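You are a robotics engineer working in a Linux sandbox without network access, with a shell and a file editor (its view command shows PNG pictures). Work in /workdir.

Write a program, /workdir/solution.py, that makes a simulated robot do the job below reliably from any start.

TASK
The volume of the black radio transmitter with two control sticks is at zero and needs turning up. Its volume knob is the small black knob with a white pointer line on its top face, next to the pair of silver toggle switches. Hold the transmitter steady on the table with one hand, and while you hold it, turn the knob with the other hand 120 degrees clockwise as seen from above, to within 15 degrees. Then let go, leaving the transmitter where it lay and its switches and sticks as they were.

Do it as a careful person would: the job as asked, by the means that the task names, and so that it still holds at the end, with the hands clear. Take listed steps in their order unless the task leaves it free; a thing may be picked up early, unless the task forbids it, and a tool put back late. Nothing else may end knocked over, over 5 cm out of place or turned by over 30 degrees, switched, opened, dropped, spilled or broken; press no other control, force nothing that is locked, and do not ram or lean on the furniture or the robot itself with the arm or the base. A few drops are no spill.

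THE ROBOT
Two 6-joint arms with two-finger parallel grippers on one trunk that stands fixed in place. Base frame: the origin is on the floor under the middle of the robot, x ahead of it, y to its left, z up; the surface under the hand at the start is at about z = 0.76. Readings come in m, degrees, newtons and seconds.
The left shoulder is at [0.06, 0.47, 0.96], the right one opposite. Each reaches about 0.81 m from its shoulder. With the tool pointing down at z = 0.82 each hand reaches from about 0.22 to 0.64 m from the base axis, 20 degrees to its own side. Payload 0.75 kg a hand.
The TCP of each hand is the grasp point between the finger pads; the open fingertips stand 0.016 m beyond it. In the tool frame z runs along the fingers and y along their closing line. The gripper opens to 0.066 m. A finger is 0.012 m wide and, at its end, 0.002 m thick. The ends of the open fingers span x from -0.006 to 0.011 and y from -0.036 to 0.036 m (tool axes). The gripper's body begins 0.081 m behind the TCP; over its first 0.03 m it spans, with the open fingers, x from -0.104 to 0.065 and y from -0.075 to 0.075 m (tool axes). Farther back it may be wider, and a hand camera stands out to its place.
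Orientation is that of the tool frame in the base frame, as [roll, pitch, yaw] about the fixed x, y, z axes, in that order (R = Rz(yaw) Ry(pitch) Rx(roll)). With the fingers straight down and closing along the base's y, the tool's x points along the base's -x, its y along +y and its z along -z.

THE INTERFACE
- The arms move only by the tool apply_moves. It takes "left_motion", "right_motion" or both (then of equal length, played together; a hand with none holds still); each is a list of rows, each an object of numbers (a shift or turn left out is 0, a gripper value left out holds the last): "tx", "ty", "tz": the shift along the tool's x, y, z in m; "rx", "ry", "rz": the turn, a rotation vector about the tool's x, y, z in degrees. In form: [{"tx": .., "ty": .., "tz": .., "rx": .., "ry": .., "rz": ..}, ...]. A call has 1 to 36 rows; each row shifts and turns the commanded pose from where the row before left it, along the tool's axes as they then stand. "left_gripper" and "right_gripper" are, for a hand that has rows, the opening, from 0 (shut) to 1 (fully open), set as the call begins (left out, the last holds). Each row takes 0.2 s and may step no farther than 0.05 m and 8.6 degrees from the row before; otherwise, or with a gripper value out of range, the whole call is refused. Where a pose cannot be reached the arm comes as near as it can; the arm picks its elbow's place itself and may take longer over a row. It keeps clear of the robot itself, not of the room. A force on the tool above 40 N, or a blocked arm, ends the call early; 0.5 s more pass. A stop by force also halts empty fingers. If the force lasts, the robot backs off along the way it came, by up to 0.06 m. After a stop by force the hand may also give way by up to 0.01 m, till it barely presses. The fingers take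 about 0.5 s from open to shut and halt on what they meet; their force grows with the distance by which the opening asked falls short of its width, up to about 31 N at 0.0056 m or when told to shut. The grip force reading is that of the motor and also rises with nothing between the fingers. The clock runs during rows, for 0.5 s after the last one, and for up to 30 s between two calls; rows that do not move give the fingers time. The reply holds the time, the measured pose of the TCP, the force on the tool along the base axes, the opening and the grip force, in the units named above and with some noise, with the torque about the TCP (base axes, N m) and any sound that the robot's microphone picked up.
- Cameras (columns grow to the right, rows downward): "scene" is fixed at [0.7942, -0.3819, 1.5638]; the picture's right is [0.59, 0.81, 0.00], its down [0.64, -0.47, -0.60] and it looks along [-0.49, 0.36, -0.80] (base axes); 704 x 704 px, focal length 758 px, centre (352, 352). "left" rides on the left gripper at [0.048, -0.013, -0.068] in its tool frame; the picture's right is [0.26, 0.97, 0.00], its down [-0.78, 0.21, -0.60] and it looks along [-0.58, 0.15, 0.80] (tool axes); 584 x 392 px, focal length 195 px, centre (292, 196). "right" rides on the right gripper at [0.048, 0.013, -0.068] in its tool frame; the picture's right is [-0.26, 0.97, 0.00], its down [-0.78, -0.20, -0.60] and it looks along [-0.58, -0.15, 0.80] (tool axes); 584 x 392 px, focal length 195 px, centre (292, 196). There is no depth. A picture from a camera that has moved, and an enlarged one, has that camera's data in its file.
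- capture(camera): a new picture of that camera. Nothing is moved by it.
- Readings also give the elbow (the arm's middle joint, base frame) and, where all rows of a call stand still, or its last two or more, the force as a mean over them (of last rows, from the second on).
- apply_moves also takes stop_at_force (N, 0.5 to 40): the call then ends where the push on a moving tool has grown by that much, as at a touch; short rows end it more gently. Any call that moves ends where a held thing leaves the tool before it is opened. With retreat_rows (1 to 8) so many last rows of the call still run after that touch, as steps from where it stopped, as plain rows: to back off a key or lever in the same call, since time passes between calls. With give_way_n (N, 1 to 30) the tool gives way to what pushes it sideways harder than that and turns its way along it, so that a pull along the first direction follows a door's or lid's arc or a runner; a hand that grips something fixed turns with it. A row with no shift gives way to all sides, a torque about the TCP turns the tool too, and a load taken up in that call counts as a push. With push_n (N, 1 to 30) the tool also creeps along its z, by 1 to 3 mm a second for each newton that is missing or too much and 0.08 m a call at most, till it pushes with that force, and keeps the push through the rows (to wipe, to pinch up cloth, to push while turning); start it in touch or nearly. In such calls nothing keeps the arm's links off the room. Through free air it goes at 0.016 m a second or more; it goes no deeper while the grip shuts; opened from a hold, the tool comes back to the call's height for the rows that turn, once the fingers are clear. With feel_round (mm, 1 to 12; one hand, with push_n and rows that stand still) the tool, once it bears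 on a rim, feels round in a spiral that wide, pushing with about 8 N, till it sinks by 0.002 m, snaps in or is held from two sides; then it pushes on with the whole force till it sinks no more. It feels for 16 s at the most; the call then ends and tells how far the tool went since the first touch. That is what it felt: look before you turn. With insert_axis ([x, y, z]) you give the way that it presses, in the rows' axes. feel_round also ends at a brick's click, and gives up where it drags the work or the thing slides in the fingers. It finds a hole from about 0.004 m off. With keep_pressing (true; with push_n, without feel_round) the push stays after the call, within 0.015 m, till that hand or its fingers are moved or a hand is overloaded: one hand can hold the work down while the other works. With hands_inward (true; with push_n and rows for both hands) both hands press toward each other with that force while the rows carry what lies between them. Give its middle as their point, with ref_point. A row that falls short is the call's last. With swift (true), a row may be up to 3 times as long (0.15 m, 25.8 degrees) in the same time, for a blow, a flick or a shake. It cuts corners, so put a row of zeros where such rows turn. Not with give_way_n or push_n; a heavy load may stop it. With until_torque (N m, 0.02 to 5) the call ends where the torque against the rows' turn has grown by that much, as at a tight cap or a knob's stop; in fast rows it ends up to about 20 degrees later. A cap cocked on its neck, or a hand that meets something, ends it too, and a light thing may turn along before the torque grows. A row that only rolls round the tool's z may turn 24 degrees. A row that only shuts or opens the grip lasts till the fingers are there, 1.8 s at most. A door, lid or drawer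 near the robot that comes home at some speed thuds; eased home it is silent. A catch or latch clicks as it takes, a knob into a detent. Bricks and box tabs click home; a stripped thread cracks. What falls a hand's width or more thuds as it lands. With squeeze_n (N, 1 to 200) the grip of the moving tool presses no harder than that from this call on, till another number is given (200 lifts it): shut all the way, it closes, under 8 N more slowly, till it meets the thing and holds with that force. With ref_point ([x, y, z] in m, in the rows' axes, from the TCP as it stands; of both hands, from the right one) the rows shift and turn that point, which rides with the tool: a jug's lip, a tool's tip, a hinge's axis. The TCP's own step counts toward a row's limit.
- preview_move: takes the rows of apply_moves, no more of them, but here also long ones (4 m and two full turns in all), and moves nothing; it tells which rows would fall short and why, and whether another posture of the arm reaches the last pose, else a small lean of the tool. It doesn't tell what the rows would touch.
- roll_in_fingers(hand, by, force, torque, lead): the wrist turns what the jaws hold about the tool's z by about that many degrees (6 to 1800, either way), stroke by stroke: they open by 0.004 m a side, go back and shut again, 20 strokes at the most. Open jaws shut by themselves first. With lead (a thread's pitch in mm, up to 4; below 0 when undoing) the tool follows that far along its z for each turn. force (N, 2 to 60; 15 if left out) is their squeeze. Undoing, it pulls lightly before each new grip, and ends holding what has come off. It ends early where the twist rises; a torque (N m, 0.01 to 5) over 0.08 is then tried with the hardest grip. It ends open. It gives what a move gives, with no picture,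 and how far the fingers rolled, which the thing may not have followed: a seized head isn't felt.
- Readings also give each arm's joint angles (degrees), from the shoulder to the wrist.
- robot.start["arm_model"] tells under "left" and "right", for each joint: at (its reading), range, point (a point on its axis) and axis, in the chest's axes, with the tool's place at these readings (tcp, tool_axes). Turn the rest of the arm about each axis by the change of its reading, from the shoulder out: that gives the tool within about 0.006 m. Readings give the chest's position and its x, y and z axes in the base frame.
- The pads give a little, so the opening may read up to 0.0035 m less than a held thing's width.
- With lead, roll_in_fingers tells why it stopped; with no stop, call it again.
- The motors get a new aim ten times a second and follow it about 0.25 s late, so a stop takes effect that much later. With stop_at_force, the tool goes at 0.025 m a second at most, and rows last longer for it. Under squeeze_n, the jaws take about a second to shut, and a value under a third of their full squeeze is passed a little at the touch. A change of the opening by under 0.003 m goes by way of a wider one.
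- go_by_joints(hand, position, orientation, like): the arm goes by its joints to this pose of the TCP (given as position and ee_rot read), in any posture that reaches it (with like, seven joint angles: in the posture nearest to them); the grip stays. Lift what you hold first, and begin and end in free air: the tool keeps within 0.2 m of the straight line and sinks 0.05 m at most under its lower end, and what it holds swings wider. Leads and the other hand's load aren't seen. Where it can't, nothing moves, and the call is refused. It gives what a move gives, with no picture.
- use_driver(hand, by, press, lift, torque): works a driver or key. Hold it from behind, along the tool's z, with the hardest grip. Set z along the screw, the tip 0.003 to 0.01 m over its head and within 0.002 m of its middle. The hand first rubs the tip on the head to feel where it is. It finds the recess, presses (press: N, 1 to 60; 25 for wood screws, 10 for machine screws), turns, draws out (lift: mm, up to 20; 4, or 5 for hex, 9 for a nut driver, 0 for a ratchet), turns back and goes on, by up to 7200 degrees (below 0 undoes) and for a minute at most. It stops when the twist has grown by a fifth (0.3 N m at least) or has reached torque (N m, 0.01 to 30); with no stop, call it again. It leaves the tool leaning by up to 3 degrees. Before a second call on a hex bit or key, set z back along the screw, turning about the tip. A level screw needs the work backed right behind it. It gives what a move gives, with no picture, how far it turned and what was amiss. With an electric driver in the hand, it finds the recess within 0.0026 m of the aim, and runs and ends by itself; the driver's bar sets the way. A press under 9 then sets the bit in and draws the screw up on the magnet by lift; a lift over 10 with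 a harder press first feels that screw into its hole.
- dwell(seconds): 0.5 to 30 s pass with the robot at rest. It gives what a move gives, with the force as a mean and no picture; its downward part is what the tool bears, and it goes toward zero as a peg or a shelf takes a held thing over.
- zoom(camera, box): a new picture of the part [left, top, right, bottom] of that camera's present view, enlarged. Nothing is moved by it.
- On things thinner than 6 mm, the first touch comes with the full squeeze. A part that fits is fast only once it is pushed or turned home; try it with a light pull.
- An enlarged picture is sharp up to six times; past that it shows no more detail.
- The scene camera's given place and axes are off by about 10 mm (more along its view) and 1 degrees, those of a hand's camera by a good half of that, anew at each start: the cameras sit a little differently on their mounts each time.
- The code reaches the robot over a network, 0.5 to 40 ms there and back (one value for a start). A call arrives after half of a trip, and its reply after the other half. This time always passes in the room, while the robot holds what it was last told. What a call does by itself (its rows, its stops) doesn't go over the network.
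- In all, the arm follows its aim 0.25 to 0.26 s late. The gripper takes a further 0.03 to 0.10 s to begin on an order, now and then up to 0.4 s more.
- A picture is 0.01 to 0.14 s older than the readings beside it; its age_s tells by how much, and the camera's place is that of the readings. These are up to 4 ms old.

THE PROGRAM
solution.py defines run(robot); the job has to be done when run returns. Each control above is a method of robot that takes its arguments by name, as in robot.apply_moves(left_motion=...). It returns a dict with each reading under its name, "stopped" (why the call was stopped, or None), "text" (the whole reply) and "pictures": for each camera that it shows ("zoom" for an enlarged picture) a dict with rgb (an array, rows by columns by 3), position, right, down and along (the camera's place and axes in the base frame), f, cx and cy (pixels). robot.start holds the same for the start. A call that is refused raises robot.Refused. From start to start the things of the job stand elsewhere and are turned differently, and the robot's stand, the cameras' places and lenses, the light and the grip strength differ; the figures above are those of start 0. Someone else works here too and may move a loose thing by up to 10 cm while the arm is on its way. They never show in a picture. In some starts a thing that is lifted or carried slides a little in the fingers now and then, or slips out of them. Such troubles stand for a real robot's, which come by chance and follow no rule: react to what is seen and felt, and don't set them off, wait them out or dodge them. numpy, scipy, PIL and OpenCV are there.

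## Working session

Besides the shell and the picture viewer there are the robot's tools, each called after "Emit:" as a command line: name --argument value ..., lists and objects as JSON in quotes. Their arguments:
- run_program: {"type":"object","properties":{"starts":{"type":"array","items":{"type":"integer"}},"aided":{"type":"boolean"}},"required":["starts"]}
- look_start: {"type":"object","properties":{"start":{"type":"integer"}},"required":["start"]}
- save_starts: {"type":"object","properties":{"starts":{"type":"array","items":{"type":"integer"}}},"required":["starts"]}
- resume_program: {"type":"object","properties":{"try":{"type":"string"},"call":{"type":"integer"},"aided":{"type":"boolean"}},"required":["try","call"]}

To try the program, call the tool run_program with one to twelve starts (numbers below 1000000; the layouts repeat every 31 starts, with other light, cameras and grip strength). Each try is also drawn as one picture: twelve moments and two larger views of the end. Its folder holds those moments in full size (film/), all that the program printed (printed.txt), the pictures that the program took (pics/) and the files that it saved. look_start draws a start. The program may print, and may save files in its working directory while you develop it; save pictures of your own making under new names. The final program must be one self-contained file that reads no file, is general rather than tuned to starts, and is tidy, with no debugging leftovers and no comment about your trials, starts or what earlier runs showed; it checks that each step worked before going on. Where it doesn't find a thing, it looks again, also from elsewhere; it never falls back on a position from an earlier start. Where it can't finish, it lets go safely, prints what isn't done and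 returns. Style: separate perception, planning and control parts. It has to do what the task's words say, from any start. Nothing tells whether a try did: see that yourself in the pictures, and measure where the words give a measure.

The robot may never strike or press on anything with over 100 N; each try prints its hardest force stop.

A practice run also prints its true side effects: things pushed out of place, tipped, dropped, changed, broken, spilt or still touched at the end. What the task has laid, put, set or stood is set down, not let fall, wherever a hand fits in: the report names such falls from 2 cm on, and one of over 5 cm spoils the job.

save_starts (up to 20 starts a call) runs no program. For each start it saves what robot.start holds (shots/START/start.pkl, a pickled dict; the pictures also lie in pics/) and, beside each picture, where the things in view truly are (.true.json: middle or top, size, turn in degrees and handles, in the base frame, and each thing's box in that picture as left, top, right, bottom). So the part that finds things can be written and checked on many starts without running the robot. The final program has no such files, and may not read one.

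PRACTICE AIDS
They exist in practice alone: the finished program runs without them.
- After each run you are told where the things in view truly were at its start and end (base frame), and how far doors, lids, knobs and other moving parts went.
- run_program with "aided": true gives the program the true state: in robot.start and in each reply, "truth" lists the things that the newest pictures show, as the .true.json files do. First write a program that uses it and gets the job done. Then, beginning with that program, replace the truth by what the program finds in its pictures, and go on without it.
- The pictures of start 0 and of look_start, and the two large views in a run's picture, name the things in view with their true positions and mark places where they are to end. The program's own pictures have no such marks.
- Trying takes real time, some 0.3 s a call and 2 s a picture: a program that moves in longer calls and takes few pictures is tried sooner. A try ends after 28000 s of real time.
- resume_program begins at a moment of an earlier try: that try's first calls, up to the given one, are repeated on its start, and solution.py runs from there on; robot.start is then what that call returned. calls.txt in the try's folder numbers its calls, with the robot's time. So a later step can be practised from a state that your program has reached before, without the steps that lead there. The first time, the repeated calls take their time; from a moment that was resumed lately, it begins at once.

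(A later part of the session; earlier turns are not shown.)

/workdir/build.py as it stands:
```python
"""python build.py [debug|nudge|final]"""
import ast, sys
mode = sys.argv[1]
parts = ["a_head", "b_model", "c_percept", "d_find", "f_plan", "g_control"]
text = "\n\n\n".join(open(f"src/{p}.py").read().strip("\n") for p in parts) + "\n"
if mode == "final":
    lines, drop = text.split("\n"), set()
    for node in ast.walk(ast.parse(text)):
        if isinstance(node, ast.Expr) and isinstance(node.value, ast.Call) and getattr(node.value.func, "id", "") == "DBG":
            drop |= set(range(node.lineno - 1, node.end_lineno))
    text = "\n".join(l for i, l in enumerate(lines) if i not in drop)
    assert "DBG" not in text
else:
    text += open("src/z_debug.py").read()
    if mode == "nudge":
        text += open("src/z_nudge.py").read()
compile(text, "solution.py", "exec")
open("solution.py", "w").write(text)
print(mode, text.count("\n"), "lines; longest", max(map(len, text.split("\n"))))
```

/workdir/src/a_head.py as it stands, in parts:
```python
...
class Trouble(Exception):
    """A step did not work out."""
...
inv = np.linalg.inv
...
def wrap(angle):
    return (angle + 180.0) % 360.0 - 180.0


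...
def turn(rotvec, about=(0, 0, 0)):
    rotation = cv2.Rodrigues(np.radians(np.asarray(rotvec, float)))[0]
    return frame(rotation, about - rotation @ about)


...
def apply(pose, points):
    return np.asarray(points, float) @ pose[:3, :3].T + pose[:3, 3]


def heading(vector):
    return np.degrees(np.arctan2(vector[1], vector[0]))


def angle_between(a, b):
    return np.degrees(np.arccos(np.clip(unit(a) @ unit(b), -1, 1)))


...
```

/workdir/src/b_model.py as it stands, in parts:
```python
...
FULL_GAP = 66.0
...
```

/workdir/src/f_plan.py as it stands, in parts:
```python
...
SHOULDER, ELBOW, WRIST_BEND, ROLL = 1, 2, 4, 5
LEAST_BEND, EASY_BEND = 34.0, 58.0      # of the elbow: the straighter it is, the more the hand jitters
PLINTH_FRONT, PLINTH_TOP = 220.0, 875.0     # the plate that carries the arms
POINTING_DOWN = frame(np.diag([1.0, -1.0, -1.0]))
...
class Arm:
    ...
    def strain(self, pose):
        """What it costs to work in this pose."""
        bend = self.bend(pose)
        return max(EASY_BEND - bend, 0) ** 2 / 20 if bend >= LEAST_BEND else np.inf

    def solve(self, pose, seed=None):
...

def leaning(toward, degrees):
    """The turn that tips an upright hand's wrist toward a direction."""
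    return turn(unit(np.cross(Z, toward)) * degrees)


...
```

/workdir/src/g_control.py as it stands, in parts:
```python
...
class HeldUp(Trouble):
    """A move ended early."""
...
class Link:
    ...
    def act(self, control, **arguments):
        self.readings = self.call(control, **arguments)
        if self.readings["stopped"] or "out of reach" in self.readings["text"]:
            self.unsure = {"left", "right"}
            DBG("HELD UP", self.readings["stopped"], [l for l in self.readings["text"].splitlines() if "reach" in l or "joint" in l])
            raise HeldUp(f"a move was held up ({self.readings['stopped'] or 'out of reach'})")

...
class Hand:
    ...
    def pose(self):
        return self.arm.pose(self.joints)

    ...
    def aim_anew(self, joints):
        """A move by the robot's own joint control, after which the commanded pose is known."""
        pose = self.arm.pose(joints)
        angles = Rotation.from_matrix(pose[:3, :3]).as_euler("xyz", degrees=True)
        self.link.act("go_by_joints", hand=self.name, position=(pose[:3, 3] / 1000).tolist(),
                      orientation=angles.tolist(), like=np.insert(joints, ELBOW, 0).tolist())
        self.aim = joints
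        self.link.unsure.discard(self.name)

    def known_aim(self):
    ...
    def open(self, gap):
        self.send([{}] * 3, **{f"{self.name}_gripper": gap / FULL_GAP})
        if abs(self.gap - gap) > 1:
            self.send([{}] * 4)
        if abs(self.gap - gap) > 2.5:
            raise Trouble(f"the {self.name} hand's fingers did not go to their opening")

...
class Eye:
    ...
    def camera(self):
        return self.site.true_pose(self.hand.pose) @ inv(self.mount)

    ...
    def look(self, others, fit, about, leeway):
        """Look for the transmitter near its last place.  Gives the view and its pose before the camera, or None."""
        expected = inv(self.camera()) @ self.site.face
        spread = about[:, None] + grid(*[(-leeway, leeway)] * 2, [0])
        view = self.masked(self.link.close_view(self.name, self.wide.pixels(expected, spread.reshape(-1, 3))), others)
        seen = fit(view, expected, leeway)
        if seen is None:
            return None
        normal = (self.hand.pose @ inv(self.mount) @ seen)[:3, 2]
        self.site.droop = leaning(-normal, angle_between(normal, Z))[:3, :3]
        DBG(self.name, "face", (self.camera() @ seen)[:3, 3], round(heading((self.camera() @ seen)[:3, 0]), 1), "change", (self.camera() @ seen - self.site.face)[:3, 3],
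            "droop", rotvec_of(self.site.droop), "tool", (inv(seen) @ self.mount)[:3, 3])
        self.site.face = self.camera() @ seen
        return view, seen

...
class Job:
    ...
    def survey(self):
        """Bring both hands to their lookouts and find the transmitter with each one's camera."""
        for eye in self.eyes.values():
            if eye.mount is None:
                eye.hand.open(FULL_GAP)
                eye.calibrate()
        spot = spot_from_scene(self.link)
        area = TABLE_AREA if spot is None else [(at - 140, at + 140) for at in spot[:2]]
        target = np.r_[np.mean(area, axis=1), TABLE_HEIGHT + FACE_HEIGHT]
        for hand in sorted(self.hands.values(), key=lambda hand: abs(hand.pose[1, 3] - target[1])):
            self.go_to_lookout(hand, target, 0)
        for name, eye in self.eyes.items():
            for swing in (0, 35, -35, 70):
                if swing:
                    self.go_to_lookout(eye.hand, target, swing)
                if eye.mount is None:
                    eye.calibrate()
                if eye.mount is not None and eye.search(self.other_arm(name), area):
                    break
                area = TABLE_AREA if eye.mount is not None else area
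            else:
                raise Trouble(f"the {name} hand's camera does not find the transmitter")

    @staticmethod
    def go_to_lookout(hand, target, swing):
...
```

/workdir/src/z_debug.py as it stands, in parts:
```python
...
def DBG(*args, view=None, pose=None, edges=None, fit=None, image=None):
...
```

```bash
cd /workdir && python - <<'E'
import re
def sub(path, old, new):
    t=open(path).read(); assert t.count(old)==1,(path,old); open(path,'w').write(t.replace(old,new))
P='src/f_plan.py'; C='src/g_control.py'
sub(P,'''LEAST_BEND, EASY_BEND = 34.0, 58.0      # of the elbow: the straighter it is, the more the hand jitters
''','''LEAST_BEND, FAIR_BEND, EASY_BEND = 34.0, 44.0, 58.0     # the straighter the elbow, the more the hand jitters
''')
sub(P,'''        return max(EASY_BEND - bend, 0) ** 2 / 20 if bend >= LEAST_BEND else np.inf
''','''        return max(EASY_BEND - bend, 0) ** 2 / 20 + max(FAIR_BEND - bend, 0) ** 2 if bend >= LEAST_BEND else np.inf
''')
sub(P,'''def leaning(toward, degrees):''','''def square_up(sites, tools):
    """Correct the headings of both sites by the line between the two tools, whose places read far more truly."""
    seen = [apply(inv(site.face), tool) for site, tool in zip(sites, tools)]
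    true = heading(tools[0] - tools[1]) - heading(seen[0] - seen[1])
    DBG("square up", [wrap(true - heading(site.face[:3, 0])) for site in sites], np.linalg.norm(tools[0] - tools[1]), np.linalg.norm(seen[0] - seen[1]))
    for site, tool in zip(sites, tools):
        change = turn(Z * wrap(true - heading(site.face[:3, 0])), about=tool)
        site.face, site.droop = change @ site.face, change[:3, :3] @ site.droop


def leaning(toward, degrees):''')
sub(C,'''        normal = (self.hand.pose @ inv(self.mount) @ seen)[:3, 2]
        self.site.droop = leaning(-normal, angle_between(normal, Z))[:3, :3]
''','''        normal = (self.camera() @ seen)[:3, 2]
        self.site.droop = leaning(-normal, angle_between(normal, Z))[:3, :3] @ self.site.droop
''')
sub(C,'''        self.link.act("go_by_joints", hand=self.name, position=(pose[:3, 3] / 1000).tolist(),
                      orientation=angles.tolist(), like=np.insert(joints, ELBOW, 0).tolist())
        self.aim = joints
        self.link.unsure.discard(self.name)
''','''        self.link.unsure.add(self.name)
        self.link.act("go_by_joints", hand=self.name, position=(pose[:3, 3] / 1000).tolist(),
                      orientation=angles.tolist(), like=np.insert(joints, ELBOW, 0).tolist())
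        DBG("anew", self.name, self.joints - joints)
        if abs(self.joints - joints).max() > 8:
            raise HeldUp(f"the {self.name} arm did not take up its posture")
        self.aim = joints
        self.link.unsure.discard(self.name)

    def bend_elbow(self):
        """Get a stretched arm ready to move.  With the wrist at its stop, the elbow can only bend the right way."""
        joints = self.joints - self.sag
        if joints[ELBOW] < 20:
            joints[WRIST_BEND] = self.arm.high[WRIST_BEND] - 1
            self.aim_anew(joints)
            self.aim_anew(joints + (0, -20, 30, 0, 0, 0))
''')
sub(C,'''        for eye in self.eyes.values():
            if eye.mount is None:
                eye.hand.open(FULL_GAP)
''','''        for eye in self.eyes.values():
            eye.hand.bend_elbow()
            if eye.mount is None:
                eye.hand.open(FULL_GAP)
''')
sub(C,'''                raise Trouble(f"the {name} hand's camera does not find the transmitter")
''','''                raise Trouble(f"the {name} hand's camera does not find the transmitter")
        square_up(*zip(*[(hand.site, hand.pose[:3, 3]) for hand in self.hands.values()]))
''')
E
python build.py debug
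python t_plan.py 0 4 6 9 14 16 18 > p1.txt & python t_plan.py 19 20 21 22 24 27 30 > p2.txt; wait; cat p1.txt p2.txt
```

```text
debug 1288 lines; longest 169
0 70 r lean 12 ask 6 hd -44 elb 57 c 28 | hold [ 83. -22.   5.] lean 45 w 0.0 c 47 elb 55 65 apart 49 room 10 9
4 61 l lean 4 ask 4 hd -17 elb 57 c 3 | hold [-88. -63. -25.] lean 0 w 29.0 c 7 elb 50 46 apart 39 room 11 6
6 80 l lean 20 ask -7 hd -178 elb 45 c 50 | hold [-87. -41. -20.] lean 20 w 34.0 c 24 elb 48 56 apart 33 room 8 13
9 148 r lean 28 ask 24 hd -26 elb 44 c 135 | hold [ 88. -63. -25.] lean 0 w 29.0 c 0 elb 109 106 apart 97 room 11 11
14 152 r lean 8 ask 8 hd -17 elb 45 c 20 | hold [ 88. -63. -25.] lean 0 w 29.0 c 0 elb 84 81 apart 69 room 11 4
16 34 l lean 16 ask 11 hd -36 elb 45 c 45 | hold [-88. -54. -23.] lean 14 w 31.0 c 8 elb 57 61 apart 54 room 9 4
18 135 r lean 16 ask 10 hd -36 elb 46 c 45 | hold [ 88. -63. -25.] lean 0 w 29.0 c 0 elb 107 105 apart 87 room 11 11
19 57 l lean 8 ask 8 hd -21 elb 48 c 16 | hold [-89. -65. -26.] lean 10 w 29.0 c 2 elb 66 62 apart 51 room 11 5
20 84 l lean 4 ask 0 hd -17 elb 57 c 1 | hold [-88. -54. -23.] lean 14 w 31.0 c 20 elb 52 50 apart 27 room 9 10
21 70 l lean 8 ask 8 hd -13 elb 45 c 21 | hold [-87. -43. -21.] lean 22 w 34.0 c 25 elb 50 57 apart 34 room 7 8
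22 125 r lean 16 ask 11 hd -40 elb 46 c 44 | hold [ 85. -42. -20.] lean 10 w 34.0 c 8 elb 55 57 apart 70 room 9 4
24 19 l lean 16 ask 14 hd -28 elb 49 c 46 | hold [-88. -63. -25.] lean 0 w 29.0 c 1 elb 50 45 apart 53 room 11 4
27 92 r lean 8 ask 7 hd -17 elb 48 c 25 | hold [ 84. -24.   6.] lean 40 w 0.0 c 44 elb 54 63 apart 54 room 19 6
30 64 l lean 8 ask 8 hd -13 elb 52 c 13 | hold [-88. -56. -24.] lean 22 w 31.0 c 11 elb 52 51 apart 52 room 9 8
```

Emit:
run_program --starts '[66,125,15,164,37,82,86,92]'

```text
start 66: the program ran to its end; ended at 123 s after 85 calls; force stops 0; side effects: none; picture: runs/037_start66/film.png
truly, at the start (base frame, m): radio transmitter middle [0.482, 0.009, 0.786], turned 60.0 degrees; transmitter volume knob middle [0.393, 0.008, 0.815], turned to 0.0 degrees (shut 0.0, open 240.0); transmitter backlight switch middle [0.449, 0.094, 0.82], turned to -22.0 degrees (shut -22.0, open 22.0); transmitter arm switch middle [0.379, 0.0, 0.82], turned to -22.0 degrees (shut -22.0, open 22.0); pitch stick middle [0.489, 0.073, 0.83], turned to 0.0 degrees (shut 0.0, open 25.0); transmitter mode switch middle [0.39, -0.014, 0.82], turned to -22.0 degrees (shut -22.0, open 22.0); throttle stick middle [0.439, -0.034, 0.828], turned to -25.0 degrees (shut -25.0, open 25.0); roll gimbal middle [0.489, 0.073, 0.811], turned to -0.0 degrees (shut 0.0, open 25.0); yaw gimbal middle [0.431, -0.03, 0.811], turned to 0.0 degrees (shut 0.0, open 25.0); transmitter power button middle [0.511, 0.014, 0.816], slid to -0.0 (shut 0.0, open 0.001); transmitter bind button middle [0.504, 0.002, 0.816], slid to -0.0 (shut 0.0, open 0.001); transmitter beeper button middle [0.498, -0.01, 0.816], slid to -0.0 (shut 0.0, open 0.001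); transmitter calibrate button middle [0.491, -0.022, 0.816], slid to -0.0 (shut 0.0, open 0.001)
truly, at the end (base frame, m): radio transmitter middle [0.481, 0.007, 0.786], turned 60.0 degrees; transmitter volume knob middle [0.393, 0.008, 0.815], turned to 119.6 degrees (shut 0.0, open 240.0); throttle stick middle [0.438, -0.035, 0.828], turned to -25.0 degrees (shut -25.0, open 25.0); transmitter backlight switch middle [0.449, 0.093, 0.82], turned to -22.0 degrees (shut -22.0, open 22.0); yaw gimbal middle [0.43, -0.03, 0.811], turned to -0.0 degrees (shut 0.0, open 25.0); transmitter mode switch middle [0.39, -0.015, 0.82], turned to -22.0 degrees (shut -22.0, open 22.0); transmitter calibrate button middle [0.49, -0.024, 0.816], slid to -0.0 (shut 0.0, open 0.001); pitch stick middle [0.489, 0.072, 0.83], turned to -0.0 degrees (shut 0.0, open 25.0); transmitter arm switch middle [0.379, -0.001, 0.82], turned to -22.0 degrees (shut -22.0, open 22.0); transmitter beeper button middle [0.497, -0.012, 0.816], slid to -0.0 (shut 0.0, open 0.001); roll gimbal middle [0.489, 0.072, 0.811], turned to -0.0 degrees (shut 0.0, open 25.0); transmitter bind button middle [0.504, 0.0, 0.816], slid to -0.0 (shut 0.0, open 0.001); transmitter power button middle [0.511, 0.012, 0.816], slid to -0.0 (shut 0.0, open 0.001); blue battery plug middle [0.588, -0.384, 0.764], turned -6.0 degrees; blue flight battery middle [0.625, -0.44, 0.777], turned -96.0 degrees; blue battery minus lead middle [0.588, -0.483, 0.764]
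truly, parts that move: transmitter volume knob turns from 0 (shut) to 240 (open) degrees: 0 at the start, 0 to 119.6 on the way, 119.6 at the end; transmitter backlight switch turns from -22 (shut) to 22 (open) degrees: -22 at the start, -22 to -22 on the way, -22 at the end; transmitter arm switch turns from -22 (shut) to 22 (open) degrees: -22 at the start, -22 to -22 on the way, -22 at the end; pitch stick turns from 0 (shut) to 25 (open) degrees: 0 at the start, 0 to 0 on the way, -0 at the end; transmitter mode switch turns from -22 (shut) to 22 (open) degrees: -22 at the start, -22 to -22 on the way, -22 at the end; throttle stick turns from -25 (shut) to 25 (open) degrees: -25 at the start, -25 to -25 on the way, -25 at the end; roll gimbal turns from 0 (shut) to 25 (open) degrees: -0 at the start, -0 to -0 on the way, -0 at the end; yaw gimbal turns from 0 (shut) to 25 (open) degrees: 0 at the start, 0 to 0 on the way, -0 at the end
Done: the knob is turned 119 degrees clockwise and the hands are clear.

start 125: the program ran to its end; ended at 125 s after 79 calls; force stops 0; side effects: none; picture: runs/037_start125/film.png
truly, at the start (base frame, m): radio transmitter middle [0.336, 0.206, 0.786], turned -164.0 degrees; transmitter volume knob middle [0.4, 0.144, 0.815], turned to 0.0 degrees (shut 0.0, open 240.0); transmitter backlight switch middle [0.3, 0.122, 0.82], turned to -22.0 degrees (shut -22.0, open 22.0); pitch stick middle [0.285, 0.165, 0.83], turned to 0.0 degrees (shut 0.0, open 25.0); roll gimbal middle [0.285, 0.165, 0.811], turned to -0.0 degrees (shut 0.0, open 25.0); transmitter arm switch middle [0.416, 0.141, 0.82], turned to -22.0 degrees (shut -22.0, open 22.0); transmitter mode switch middle [0.417, 0.158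, 0.82], turned to -22.0 degrees (shut -22.0, open 22.0); throttle stick middle [0.397, 0.206, 0.828], turned to -25.0 degrees (shut -25.0, open 25.0); transmitter power button middle [0.311, 0.223, 0.816], slid to -0.0 (shut 0.0, open 0.001); transmitter calibrate button middle [0.351, 0.234, 0.816], slid to -0.0 (shut 0.0, open 0.001); transmitter bind button middle [0.325, 0.227, 0.816], slid to -0.0 (shut 0.0, open 0.001); yaw gimbal middle [0.399, 0.197, 0.811], turned to 0.0 degrees (shut 0.0, open 25.0); transmitter beeper button middle [0.338, 0.23, 0.816], slid to -0.0 (shut 0.0, open 0.001)
truly, at the end (base frame, m): radio transmitter middle [0.339, 0.207, 0.786], turned -165.0 degrees; transmitter volume knob middle [0.401, 0.145, 0.815], turned to 118.8 degrees (shut 0.0, open 240.0); transmitter backlight switch middle [0.3, 0.124, 0.82], turned to -22.0 degrees (shut -22.0, open 22.0); pitch stick middle [0.287, 0.167, 0.83], turned to -0.0 degrees (shut 0.0, open 25.0); transmitter arm switch middle [0.417, 0.141, 0.82], turned to -22.0 degrees (shut -22.0, open 22.0); transmitter calibrate button middle [0.354, 0.236, 0.816], slid to -0.0 (shut 0.0, open 0.001); transmitter beeper button middle [0.341, 0.232, 0.816], slid to -0.0 (shut 0.0, open 0.001); transmitter bind button middle [0.327, 0.229, 0.816], slid to -0.0 (shut 0.0, open 0.001); roll gimbal middle [0.287, 0.167, 0.811], turned to -0.0 degrees (shut 0.0, open 25.0); transmitter power button middle [0.314, 0.225, 0.816], slid to -0.0 (shut 0.0, open 0.001); transmitter mode switch middle [0.419, 0.158, 0.82], turned to -22.0 degrees (shut -22.0, open 22.0); throttle stick middle [0.399, 0.207, 0.828], turned to -25.0 degrees (shut -25.0, open 25.0); yaw gimbal middle [0.401, 0.198, 0.811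], turned to -0.0 degrees (shut 0.0, open 25.0)
truly, parts that move: transmitter volume knob turns from 0 (shut) to 240 (open) degrees: 0 at the start, 0 to 118.8 on the way, 118.8 at the end; transmitter backlight switch turns from -22 (shut) to 22 (open) degrees: -22 at the start, -22 to -22 on the way, -22 at the end; pitch stick turns from 0 (shut) to 25 (open) degrees: 0 at the start, 0 to 0 on the way, -0 at the end; roll gimbal turns from 0 (shut) to 25 (open) degrees: -0 at the start, -0 to -0 on the way, -0 at the end; transmitter arm switch turns from -22 (shut) to 22 (open) degrees: -22 at the start, -22 to -22 on the way, -22 at the end; transmitter mode switch turns from -22 (shut) to 22 (open) degrees: -22 at the start, -22 to -22 on the way, -22 at the end; throttle stick turns from -25 (shut) to 25 (open) degrees: -25 at the start, -25 to -25 on the way, -25 at the end; transmitter power button slides from 0 (shut) to 1 (open) mm: -0 at the start, -0 to -0 on the way, -0 at the end
Done: the knob is turned 119 degrees clockwise and the hands are clear.

start 15: the program ran to its end; ended at 115 s after 77 calls; force stops 0; side effects: none; picture: runs/037_start15/film.png
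truly, at the start (base frame, m): radio transmitter middle [0.438, 0.207, 0.786], turned 73.0 degrees; transmitter volume knob middle [0.351, 0.188, 0.815], turned to 0.0 degrees (shut 0.0, open 240.0); transmitter backlight switch middle [0.388, 0.284, 0.82], turned to -22.0 degrees (shut -22.0, open 22.0); pitch stick middle [0.431, 0.272, 0.83], turned to 0.0 degrees (shut 0.0, open 25.0); transmitter mode switch middle [0.353, 0.165, 0.82], turned to -22.0 degrees (shut -22.0, open 22.0); transmitter arm switch middle [0.34, 0.176, 0.82], turned to -22.0 degrees (shut -22.0, open 22.0); throttle stick middle [0.405, 0.156, 0.828], turned to -25.0 degrees (shut -25.0, open 25.0); yaw gimbal middle [0.396, 0.159, 0.811], turned to 0.0 degrees (shut 0.0, open 25.0); roll gimbal middle [0.431, 0.272, 0.811], turned to -0.0 degrees (shut 0.0, open 25.0); transmitter power button middle [0.466, 0.219, 0.816], slid to -0.0 (shut 0.0, open 0.001); transmitter bind button middle [0.461, 0.205, 0.816], slid to -0.0 (shut 0.0, open 0.001); transmitter calibrate button middle [0.453, 0.179, 0.816], slid to -0.0 (shut 0.0, open 0.001); transmitter beeper button middle [0.457, 0.192, 0.816], slid to -0.0 (shut 0.0, open 0.001)
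truly, at the end (base frame, m): radio transmitter middle [0.438, 0.208, 0.786], turned 74.0 degrees; transmitter volume knob middle [0.352, 0.188, 0.815], turned to 118.2 degrees (shut 0.0, open 240.0); pitch stick middle [0.431, 0.273, 0.83], turned to -0.0 degrees (shut 0.0, open 25.0); transmitter backlight switch middle [0.387, 0.284, 0.82], turned to -22.0 degrees (shut -22.0, open 22.0); roll gimbal middle [0.431, 0.273, 0.811], turned to -0.0 degrees (shut 0.0, open 25.0); throttle stick middle [0.406, 0.157, 0.828], turned to -25.0 degrees (shut -25.0, open 25.0); yaw gimbal middle [0.397, 0.159, 0.811], turned to -0.0 degrees (shut 0.0, open 25.0); transmitter mode switch middle [0.354, 0.165, 0.82], turned to -22.0 degrees (shut -22.0, open 22.0); transmitter calibrate button middle [0.454, 0.18, 0.816], slid to -0.0 (shut 0.0, open 0.001); transmitter arm switch middle [0.341, 0.176, 0.82], turned to -22.0 degrees (shut -22.0, open 22.0); transmitter power button middle [0.466, 0.22, 0.816], slid to -0.0 (shut 0.0, open 0.001); transmitter beeper button middle [0.458, 0.193, 0.816], slid to -0.0 (shut 0.0, open 0.001); transmitter bind button middle [0.462, 0.206, 0.816], slid to -0.0 (shut 0.0, open 0.001); blue battery plug middle [0.687, 0.073, 0.764], turned 39.0 degrees; field monitor middle [0.461, 0.806, 0.822], turned -77.0 degrees; blue flight battery middle [0.753, 0.06, 0.777], turned -51.0 degrees
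truly, parts that move: transmitter volume knob turns from 0 (shut) to 240 (open) degrees: 0 at the start, 0 to 118.2 on the way, 118.2 at the end; transmitter backlight switch turns from -22 (shut) to 22 (open) degrees: -22 at the start, -22 to -22 on the way, -22 at the end; pitch stick turns from 0 (shut) to 25 (open) degrees: 0 at the start, 0 to 0 on the way, -0 at the end; transmitter mode switch turns from -22 (shut) to 22 (open) degrees: -22 at the start, -22 to -22 on the way, -22 at the end; transmitter arm switch turns from -22 (shut) to 22 (open) degrees: -22 at the start, -22 to -22 on the way, -22 at the end; throttle stick turns from -25 (shut) to 25 (open) degrees: -25 at the start, -25 to -25 on the way, -25 at the end; yaw gimbal turns from 0 (shut) to 25 (open) degrees: 0 at the start, 0 to 0 on the way, -0 at the end; roll gimbal turns from 0 (shut) to 25 (open) degrees: -0 at the start, -0 to -0 on the way, -0 at the end
Done: the knob is turned 117 degrees clockwise and the hands are clear.

start 164: the program ran to its end; ended at 145 s after 106 calls; force stops 0; side effects: none; picture: runs/037_start164/film.png
truly, at the start (base frame, m): radio transmitter middle [0.451, 0.179, 0.786], turned 148.0 degrees; transmitter volume knob middle [0.448, 0.091, 0.815], turned to 0.0 degrees (shut 0.0, open 240.0); transmitter backlight switch middle [0.365, 0.151, 0.82], turned to -22.0 degrees (shut -22.0, open 22.0); transmitter arm switch middle [0.456, 0.077, 0.82], turned to -22.0 degrees (shut -22.0, open 22.0); pitch stick middle [0.387, 0.19, 0.83], turned to 0.0 degrees (shut 0.0, open 25.0); transmitter mode switch middle [0.47, 0.087, 0.82], turned to -22.0 degrees (shut -22.0, open 22.0); transmitter power button middle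 [0.448, 0.209, 0.816], slid to -0.0 (shut 0.0, open 0.001); roll gimbal middle [0.387, 0.19, 0.811], turned to -0.0 degrees (shut 0.0, open 25.0); transmitter bind button middle [0.459, 0.202, 0.816], slid to -0.0 (shut 0.0, open 0.001); transmitter beeper button middle [0.471, 0.195, 0.816], slid to -0.0 (shut 0.0, open 0.001); transmitter calibrate button middle [0.483, 0.187, 0.816], slid to -0.0 (shut 0.0, open 0.001); throttle stick middle [0.492, 0.135, 0.828], turned to -25.0 degrees (shut -25.0, open 25.0); yaw gimbal middle [0.487, 0.127, 0.811], turned to 0.0 degrees (shut 0.0, open 25.0)
truly, at the end (base frame, m): radio transmitter middle [0.452, 0.179, 0.786], turned 147.0 degrees; transmitter volume knob middle [0.447, 0.09, 0.815], turned to 120.2 degrees (shut 0.0, open 240.0); transmitter arm switch middle [0.455, 0.076, 0.82], turned to -22.0 degrees (shut -22.0, open 22.0); transmitter mode switch middle [0.469, 0.086, 0.82], turned to -22.0 degrees (shut -22.0, open 22.0); throttle stick middle [0.492, 0.133, 0.828], turned to -25.0 degrees (shut -25.0, open 25.0); transmitter backlight switch middle [0.364, 0.152, 0.82], turned to -22.0 degrees (shut -22.0, open 22.0); yaw gimbal middle [0.487, 0.126, 0.811], turned to 0.0 degrees (shut 0.0, open 25.0); transmitter power button middle [0.448, 0.209, 0.816], slid to -0.0 (shut 0.0, open 0.001); pitch stick middle [0.387, 0.19, 0.83], turned to -0.0 degrees (shut 0.0, open 25.0); transmitter bind button middle [0.46, 0.201, 0.816], slid to -0.0 (shut 0.0, open 0.001); roll gimbal middle [0.387, 0.19, 0.811], turned to 0.0 degrees (shut 0.0, open 25.0); transmitter beeper button middle [0.472, 0.193, 0.816], slid to -0.0 (shut 0.0, open 0.001); transmitter calibrate button middle [0.483, 0.186,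 0.816], slid to -0.0 (shut 0.0, open 0.001)
truly, parts that move: transmitter volume knob turns from 0 (shut) to 240 (open) degrees: 0 at the start, 0 to 120.2 on the way, 120.2 at the end; transmitter backlight switch turns from -22 (shut) to 22 (open) degrees: -22 at the start, -22 to -22 on the way, -22 at the end; transmitter arm switch turns from -22 (shut) to 22 (open) degrees: -22 at the start, -22 to -22 on the way, -22 at the end; pitch stick turns from 0 (shut) to 25 (open) degrees: 0 at the start, 0 to 0 on the way, -0 at the end; transmitter mode switch turns from -22 (shut) to 22 (open) degrees: -22 at the start, -22 to -22 on the way, -22 at the end; transmitter power button slides from 0 (shut) to 1 (open) mm: -0 at the start, -0 to -0 on the way, -0 at the end; roll gimbal turns from 0 (shut) to 25 (open) degrees: -0 at the start, -0 to -0 on the way, 0 at the end; transmitter bind button slides from 0 (shut) to 1 (open) mm: -0 at the start, -0 to -0 on the way, -0 at the end
Done: the knob is turned 120 degrees clockwise and the hands are clear.

start 37: the program ran to its end; ended at 116 s after 78 calls; force stops 0; side effects: none; picture: runs/037_start37/film.png
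truly, at the start (base frame, m): radio transmitter middle [0.549, 0.001, 0.786], turned 80.0 degrees; transmitter volume knob middle [0.465, -0.029, 0.815], turned to 0.0 degrees (shut 0.0, open 240.0); transmitter arm switch middle [0.456, -0.042, 0.82], turned to -22.0 degrees (shut -22.0, open 22.0); transmitter mode switch middle [0.47, -0.051, 0.82], turned to -22.0 degrees (shut -22.0, open 22.0); transmitter backlight switch middle [0.49, 0.07, 0.82], turned to -22.0 degrees (shut -22.0, open 22.0); throttle stick middle [0.523, -0.054, 0.828], turned to -25.0 degrees (shut -25.0, open 25.0); pitch stick middle [0.534, 0.064, 0.83], turned to 0.0 degrees (shut 0.0, open 25.0); yaw gimbal middle [0.514, -0.052, 0.811], turned to 0.0 degrees (shut 0.0, open 25.0); roll gimbal middle [0.534, 0.064, 0.811], turned to -0.0 degrees (shut 0.0, open 25.0); transmitter calibrate button middle [0.568, -0.025, 0.816], slid to -0.0 (shut 0.0, open 0.001); transmitter beeper button middle [0.57, -0.012, 0.816], slid to -0.0 (shut 0.0, open 0.001); transmitter power button middle [0.575, 0.015, 0.816], slid to -0.0 (shut 0.0, open 0.001); transmitter bind button middle [0.573, 0.002, 0.816], slid to -0.0 (shut 0.0, open 0.001); blue battery plug middle [0.588, -0.284, 0.764], turned -6.0 degrees; blue flight battery middle [0.625, -0.34, 0.777], turned -96.0 degrees; blue battery minus lead middle [0.588, -0.383, 0.764]
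truly, at the end (base frame, m): radio transmitter middle [0.548, 0.0, 0.786], turned 79.0 degrees; transmitter volume knob middle [0.464, -0.028, 0.815], turned to 115.7 degrees (shut 0.0, open 240.0); transmitter backlight switch middle [0.49, 0.071, 0.82], turned to -22.0 degrees (shut -22.0, open 22.0); pitch stick middle [0.534, 0.064, 0.83], turned to -0.0 degrees (shut 0.0, open 25.0); throttle stick middle [0.521, -0.054, 0.828], turned to -25.0 degrees (shut -25.0, open 25.0); roll gimbal middle [0.534, 0.064, 0.811], turned to 0.0 degrees (shut 0.0, open 25.0); blue battery plug middle [0.588, -0.284, 0.764], turned -6.0 degrees; transmitter mode switch middle [0.469, -0.051, 0.82], turned to -22.0 degrees (shut -22.0, open 22.0); yaw gimbal middle [0.512, -0.052, 0.811], turned to 0.0 degrees (shut 0.0, open 25.0); transmitter arm switch middle [0.454, -0.041, 0.82], turned to -22.0 degrees (shut -22.0, open 22.0); blue flight battery middle [0.625, -0.34, 0.777], turned -96.0 degrees; blue battery minus lead middle [0.588, -0.383, 0.764]; transmitter calibrate button middle [0.567, -0.026, 0.816], slid to -0.0 (shut 0.0, open 0.001); blue battery plus lead middle [0.585, -0.389, 0.764]; transmitter power button middle [0.574, 0.015, 0.816], slid to -0.0 (shut 0.0, open 0.001); transmitter beeper button middle [0.569, -0.013, 0.816], slid to -0.0 (shut 0.0, open 0.001)
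truly, parts that move: transmitter volume knob turns from 0 (shut) to 240 (open) degrees: 0 at the start, 0 to 117.2 on the way, 115.7 at the end; transmitter arm switch turns from -22 (shut) to 22 (open) degrees: -22 at the start, -22 to -22 on the way, -22 at the end; transmitter mode switch turns from -22 (shut) to 22 (open) degrees: -22 at the start, -22 to -22 on the way, -22 at the end; transmitter backlight switch turns from -22 (shut) to 22 (open) degrees: -22 at the start, -22 to -22 on the way, -22 at the end; throttle stick turns from -25 (shut) to 25 (open) degrees: -25 at the start, -25 to -25 on the way, -25 at the end; pitch stick turns from 0 (shut) to 25 (open) degrees: 0 at the start, 0 to 0 on the way, -0 at the end; yaw gimbal turns from 0 (shut) to 25 (open) degrees: 0 at the start, 0 to 0 on the way, 0 at the end; roll gimbal turns from 0 (shut) to 25 (open) degrees: -0 at the start, -0 to -0 on the way, 0 at the end
Done: the knob is turned 117 degrees clockwise and the hands are clear.

start 82: the program ran to its end; ended at 117 s after 81 calls; force stops 0; side effects: none; picture: runs/037_start82/film.png
truly, at the start (base frame, m): radio transmitter middle [0.435, 0.026, 0.786], turned 84.0 degrees; transmitter volume knob middle [0.354, -0.009, 0.815], turned to 0.0 degrees (shut 0.0, open 240.0); transmitter backlight switch middle [0.371, 0.092, 0.82], turned to -22.0 degrees (shut -22.0, open 22.0); pitch stick middle [0.416, 0.089, 0.83], turned to 0.0 degrees (shut 0.0, open 25.0); transmitter mode switch middle [0.36, -0.031, 0.82], turned to -22.0 degrees (shut -22.0, open 22.0); roll gimbal middle [0.416, 0.089, 0.811], turned to -0.0 degrees (shut 0.0, open 25.0); transmitter arm switch middle [0.345, -0.023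, 0.82], turned to -22.0 degrees (shut -22.0, open 22.0); throttle stick middle [0.413, -0.03, 0.828], turned to -25.0 degrees (shut -25.0, open 25.0); yaw gimbal middle [0.404, -0.029, 0.811], turned to 0.0 degrees (shut 0.0, open 25.0); transmitter power button middle [0.46, 0.043, 0.816], slid to -0.0 (shut 0.0, open 0.001); transmitter bind button middle [0.459, 0.029, 0.816], slid to -0.0 (shut 0.0, open 0.001); transmitter beeper button middle [0.457, 0.015, 0.816], slid to -0.0 (shut 0.0, open 0.001); transmitter calibrate button middle [0.456, 0.002, 0.816], slid to -0.0 (shut 0.0, open 0.001); blue battery plug middle [0.538, -0.334, 0.764], turned -6.0 degrees; blue flight battery middle [0.575, -0.39, 0.777], turned -96.0 degrees
truly, at the end (base frame, m): radio transmitter middle [0.436, 0.025, 0.786], turned 85.0 degrees; transmitter volume knob middle [0.355, -0.012, 0.815], turned to 117.9 degrees (shut 0.0, open 240.0); transmitter mode switch middle [0.362, -0.034, 0.82], turned to -22.0 degrees (shut -22.0, open 22.0); pitch stick middle [0.416, 0.087, 0.83], turned to -0.0 degrees (shut 0.0, open 25.0); transmitter backlight switch middle [0.372, 0.089, 0.82], turned to -22.0 degrees (shut -22.0, open 22.0); throttle stick middle [0.414, -0.032, 0.828], turned to -25.0 degrees (shut -25.0, open 25.0); transmitter arm switch middle [0.346, -0.026, 0.82], turned to -22.0 degrees (shut -22.0, open 22.0); yaw gimbal middle [0.405, -0.031, 0.811], turned to -0.0 degrees (shut 0.0, open 25.0); roll gimbal middle [0.416, 0.087, 0.811], turned to -0.0 degrees (shut 0.0, open 25.0); transmitter calibrate button middle [0.457, 0.0, 0.816], slid to -0.0 (shut 0.0, open 0.001); transmitter power button middle [0.461, 0.041, 0.816], slid to -0.0 (shut 0.0,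 open 0.001); transmitter beeper button middle [0.458, 0.014, 0.816], slid to -0.0 (shut 0.0, open 0.001); blue battery plug middle [0.538, -0.334, 0.764], turned -6.0 degrees; transmitter bind button middle [0.46, 0.028, 0.816], slid to -0.0 (shut 0.0, open 0.001); blue flight battery middle [0.575, -0.39, 0.777], turned -96.0 degrees; blue battery minus lead middle [0.538, -0.433, 0.764]
truly, parts that move: transmitter volume knob turns from 0 (shut) to 240 (open) degrees: 0 at the start, 0 to 117.9 on the way, 117.9 at the end; transmitter backlight switch turns from -22 (shut) to 22 (open) degrees: -22 at the start, -22 to -22 on the way, -22 at the end; pitch stick turns from 0 (shut) to 25 (open) degrees: 0 at the start, 0 to 0 on the way, -0 at the end; transmitter mode switch turns from -22 (shut) to 22 (open) degrees: -22 at the start, -22 to -22 on the way, -22 at the end; roll gimbal turns from 0 (shut) to 25 (open) degrees: -0 at the start, -0 to -0 on the way, -0 at the end; transmitter arm switch turns from -22 (shut) to 22 (open) degrees: -22 at the start, -22 to -22 on the way, -22 at the end; throttle stick turns from -25 (shut) to 25 (open) degrees: -25 at the start, -25 to -25 on the way, -25 at the end; yaw gimbal turns from 0 (shut) to 25 (open) degrees: 0 at the start, 0 to 0 on the way, -0 at the end
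Done: the knob is turned 118 degrees clockwise and the hands are clear.

start 86: the program ran to its end; ended at 124 s after 84 calls; force stops 0; side effects: none; picture: runs/037_start86/film.png
truly, at the start (base frame, m): radio transmitter middle [0.571, -0.027, 0.786], turned 19.0 degrees; transmitter volume knob middle [0.505, 0.031, 0.815], turned to 0.0 degrees (shut 0.0, open 240.0); throttle stick middle [0.511, -0.031, 0.828], turned to -25.0 degrees (shut -25.0, open 25.0); transmitter mode switch middle [0.488, 0.016, 0.82], turned to -22.0 degrees (shut -22.0, open 22.0); yaw gimbal middle [0.508, -0.022, 0.811], turned to 0.0 degrees (shut 0.0, open 25.0); transmitter arm switch middle [0.489, 0.033, 0.82], turned to -22.0 degrees (shut -22.0, open 22.0); transmitter calibrate button middle [0.558, -0.057, 0.816], slid to -0.0 (shut 0.0, open 0.001); transmitter beeper button middle [0.571, -0.052, 0.816], slid to -0.0 (shut 0.0, open 0.001); transmitter bind button middle [0.584, -0.048, 0.816], slid to -0.0 (shut 0.0, open 0.001); transmitter power button middle [0.597, -0.043, 0.816], slid to -0.0 (shut 0.0, open 0.001); transmitter backlight switch middle [0.604, 0.058, 0.82], turned to -22.0 degrees (shut -22.0, open 22.0); pitch stick middle [0.62, 0.016, 0.83], turned to 0.0 degrees (shut 0.0, open 25.0); roll gimbal middle [0.62, 0.016, 0.811], turned to -0.0 degrees (shut 0.0, open 25.0); front right motor middle [0.737, 0.377, 0.97], turned to -0.0 degrees (shut 0.0, open 360.0)
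truly, at the end (base frame, m): radio transmitter middle [0.569, -0.025, 0.786], turned 21.0 degrees; transmitter volume knob middle [0.501, 0.031, 0.815], turned to 122.7 degrees (shut 0.0, open 240.0); transmitter backlight switch middle [0.599, 0.062, 0.82], turned to -22.0 degrees (shut -22.0, open 22.0); transmitter arm switch middle [0.485, 0.033, 0.82], turned to -22.0 degrees (shut -22.0, open 22.0); transmitter mode switch middle [0.484, 0.015, 0.82], turned to -22.0 degrees (shut -22.0, open 22.0); pitch stick middle [0.616, 0.02, 0.83], turned to -0.0 degrees (shut 0.0, open 25.0); transmitter calibrate button middle [0.557, -0.055, 0.816], slid to -0.0 (shut 0.0, open 0.001); transmitter beeper button middle [0.57, -0.05, 0.816], slid to -0.0 (shut 0.0, open 0.001); throttle stick middle [0.509, -0.031, 0.828], turned to -25.0 degrees (shut -25.0, open 25.0); roll gimbal middle [0.616, 0.02, 0.811], turned to -0.0 degrees (shut 0.0, open 25.0); transmitter bind button middle [0.583, -0.045, 0.816], slid to -0.0 (shut 0.0, open 0.001); blue battery plug middle [0.538, -0.434, 0.764], turned -6.0 degrees; transmitter power button middle [0.596, -0.04, 0.816], slid to -0.0 (shut 0.0, open 0.001); yaw gimbal middle [0.506, -0.022, 0.811], turned to -0.0 degrees (shut 0.0, open 25.0); blue flight battery middle [0.575, -0.49, 0.777], turned -96.0 degrees; green battery plug middle [0.635, -0.452, 0.764], turned 2.0 degrees
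truly, parts that move: transmitter volume knob turns from 0 (shut) to 240 (open) degrees: 0 at the start, 0 to 122.7 on the way, 122.7 at the end; throttle stick turns from -25 (shut) to 25 (open) degrees: -25 at the start, -25 to -25 on the way, -25 at the end; transmitter mode switch turns from -22 (shut) to 22 (open) degrees: -22 at the start, -22 to -22 on the way, -22 at the end; yaw gimbal turns from 0 (shut) to 25 (open) degrees: 0 at the start, 0 to 0 on the way, -0 at the end; transmitter arm switch turns from -22 (shut) to 22 (open) degrees: -22 at the start, -22 to -22 on the way, -22 at the end; transmitter calibrate button slides from 0 (shut) to 1 (open) mm: -0 at the start, -0 to -0 on the way, -0 at the end; transmitter beeper button slides from 0 (shut) to 1 (open) mm: -0 at the start, -0 to -0 on the way, -0 at the end; transmitter bind button slides from 0 (shut) to 1 (open) mm: -0 at the start, -0 to -0 on the way, -0 at the end
Done: the knob is turned 123 degrees clockwise and the hands are clear.

start 92: the program ran to its end; ended at 111 s after 75 calls; force stops 0; side effects: none; picture: runs/037_start92/film.png
truly, at the start (base frame, m): radio transmitter middle [0.503, 0.0, 0.786], turned 63.0 degrees; transmitter volume knob middle [0.415, -0.005, 0.815], turned to 0.0 degrees (shut 0.0, open 240.0); transmitter backlight switch middle [0.466, 0.083, 0.82], turned to -22.0 degrees (shut -22.0, open 22.0); transmitter arm switch middle [0.402, -0.015, 0.82], turned to -22.0 degrees (shut -22.0, open 22.0); pitch stick middle [0.507, 0.065, 0.83], turned to 0.0 degrees (shut 0.0, open 25.0); transmitter mode switch middle [0.413, -0.028, 0.82], turned to -22.0 degrees (shut -22.0, open 22.0); roll gimbal middle [0.507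, 0.065, 0.811], turned to -0.0 degrees (shut 0.0, open 25.0); throttle stick middle [0.463, -0.045, 0.828], turned to -25.0 degrees (shut -25.0, open 25.0); yaw gimbal middle [0.455, -0.041, 0.811], turned to 0.0 degrees (shut 0.0, open 25.0); transmitter power button middle [0.533, 0.006, 0.816], slid to -0.0 (shut 0.0, open 0.001); transmitter bind button middle [0.526, -0.006, 0.816], slid to -0.0 (shut 0.0, open 0.001); transmitter beeper button middle [0.52, -0.018, 0.816], slid to -0.0 (shut 0.0, open 0.001); transmitter calibrate button middle [0.514, -0.031, 0.816], slid to -0.0 (shut 0.0, open 0.001); front right motor middle [0.737, 0.177, 0.97], turned to -0.0 degrees (shut 0.0, open 360.0)
truly, at the end (base frame, m): radio transmitter middle [0.503, 0.0, 0.786], turned 63.0 degrees; transmitter volume knob middle [0.414, -0.004, 0.815], turned to 121.2 degrees (shut 0.0, open 240.0); transmitter backlight switch middle [0.466, 0.084, 0.82], turned to -22.0 degrees (shut -22.0, open 22.0); throttle stick middle [0.462, -0.044, 0.828], turned to -25.0 degrees (shut -25.0, open 25.0); pitch stick middle [0.507, 0.066, 0.83], turned to 0.0 degrees (shut 0.0, open 25.0); front right motor middle [0.737, 0.177, 0.97], turned to -0.0 degrees (shut 0.0, open 360.0); roll gimbal middle [0.507, 0.066, 0.811], turned to -0.0 degrees (shut 0.0, open 25.0); yaw gimbal middle [0.454, -0.04, 0.811], turned to -0.0 degrees (shut 0.0, open 25.0); transmitter calibrate button middle [0.514, -0.03, 0.816], slid to -0.0 (shut 0.0, open 0.001); transmitter mode switch middle [0.413, -0.027, 0.82], turned to -22.0 degrees (shut -22.0, open 22.0); transmitter beeper button middle [0.52, -0.018, 0.816], slid to -0.0 (shut 0.0, open 0.001); transmitter arm switch middle [0.401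, -0.014, 0.82], turned to -22.0 degrees (shut -22.0, open 22.0); transmitter bind button middle [0.526, -0.005, 0.816], slid to -0.0 (shut 0.0, open 0.001); camera power button middle [0.731, 0.373, 0.906], slid to -0.0 (shut 0.0, open 0.001); transmitter power button middle [0.532, 0.007, 0.816], slid to -0.0 (shut 0.0, open 0.001); second goggles side strap middle [0.648, 0.361, 0.777]
truly, parts that move: transmitter volume knob turns from 0 (shut) to 240 (open) degrees: 0 at the start, 0 to 121.2 on the way, 121.2 at the end; transmitter backlight switch turns from -22 (shut) to 22 (open) degrees: -22 at the start, -22 to -22 on the way, -22 at the end; transmitter arm switch turns from -22 (shut) to 22 (open) degrees: -22 at the start, -22 to -22 on the way, -22 at the end; pitch stick turns from 0 (shut) to 25 (open) degrees: 0 at the start, 0 to 0 on the way, 0 at the end; transmitter mode switch turns from -22 (shut) to 22 (open) degrees: -22 at the start, -22 to -22 on the way, -22 at the end; roll gimbal turns from 0 (shut) to 25 (open) degrees: -0 at the start, -0 to -0 on the way, -0 at the end; throttle stick turns from -25 (shut) to 25 (open) degrees: -25 at the start, -25 to -25 on the way, -25 at the end; yaw gimbal turns from 0 (shut) to 25 (open) degrees: 0 at the start, 0 to 0 on the way, -0 at the end
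Done: the knob is turned 121 degrees clockwise and the hands are clear.
```

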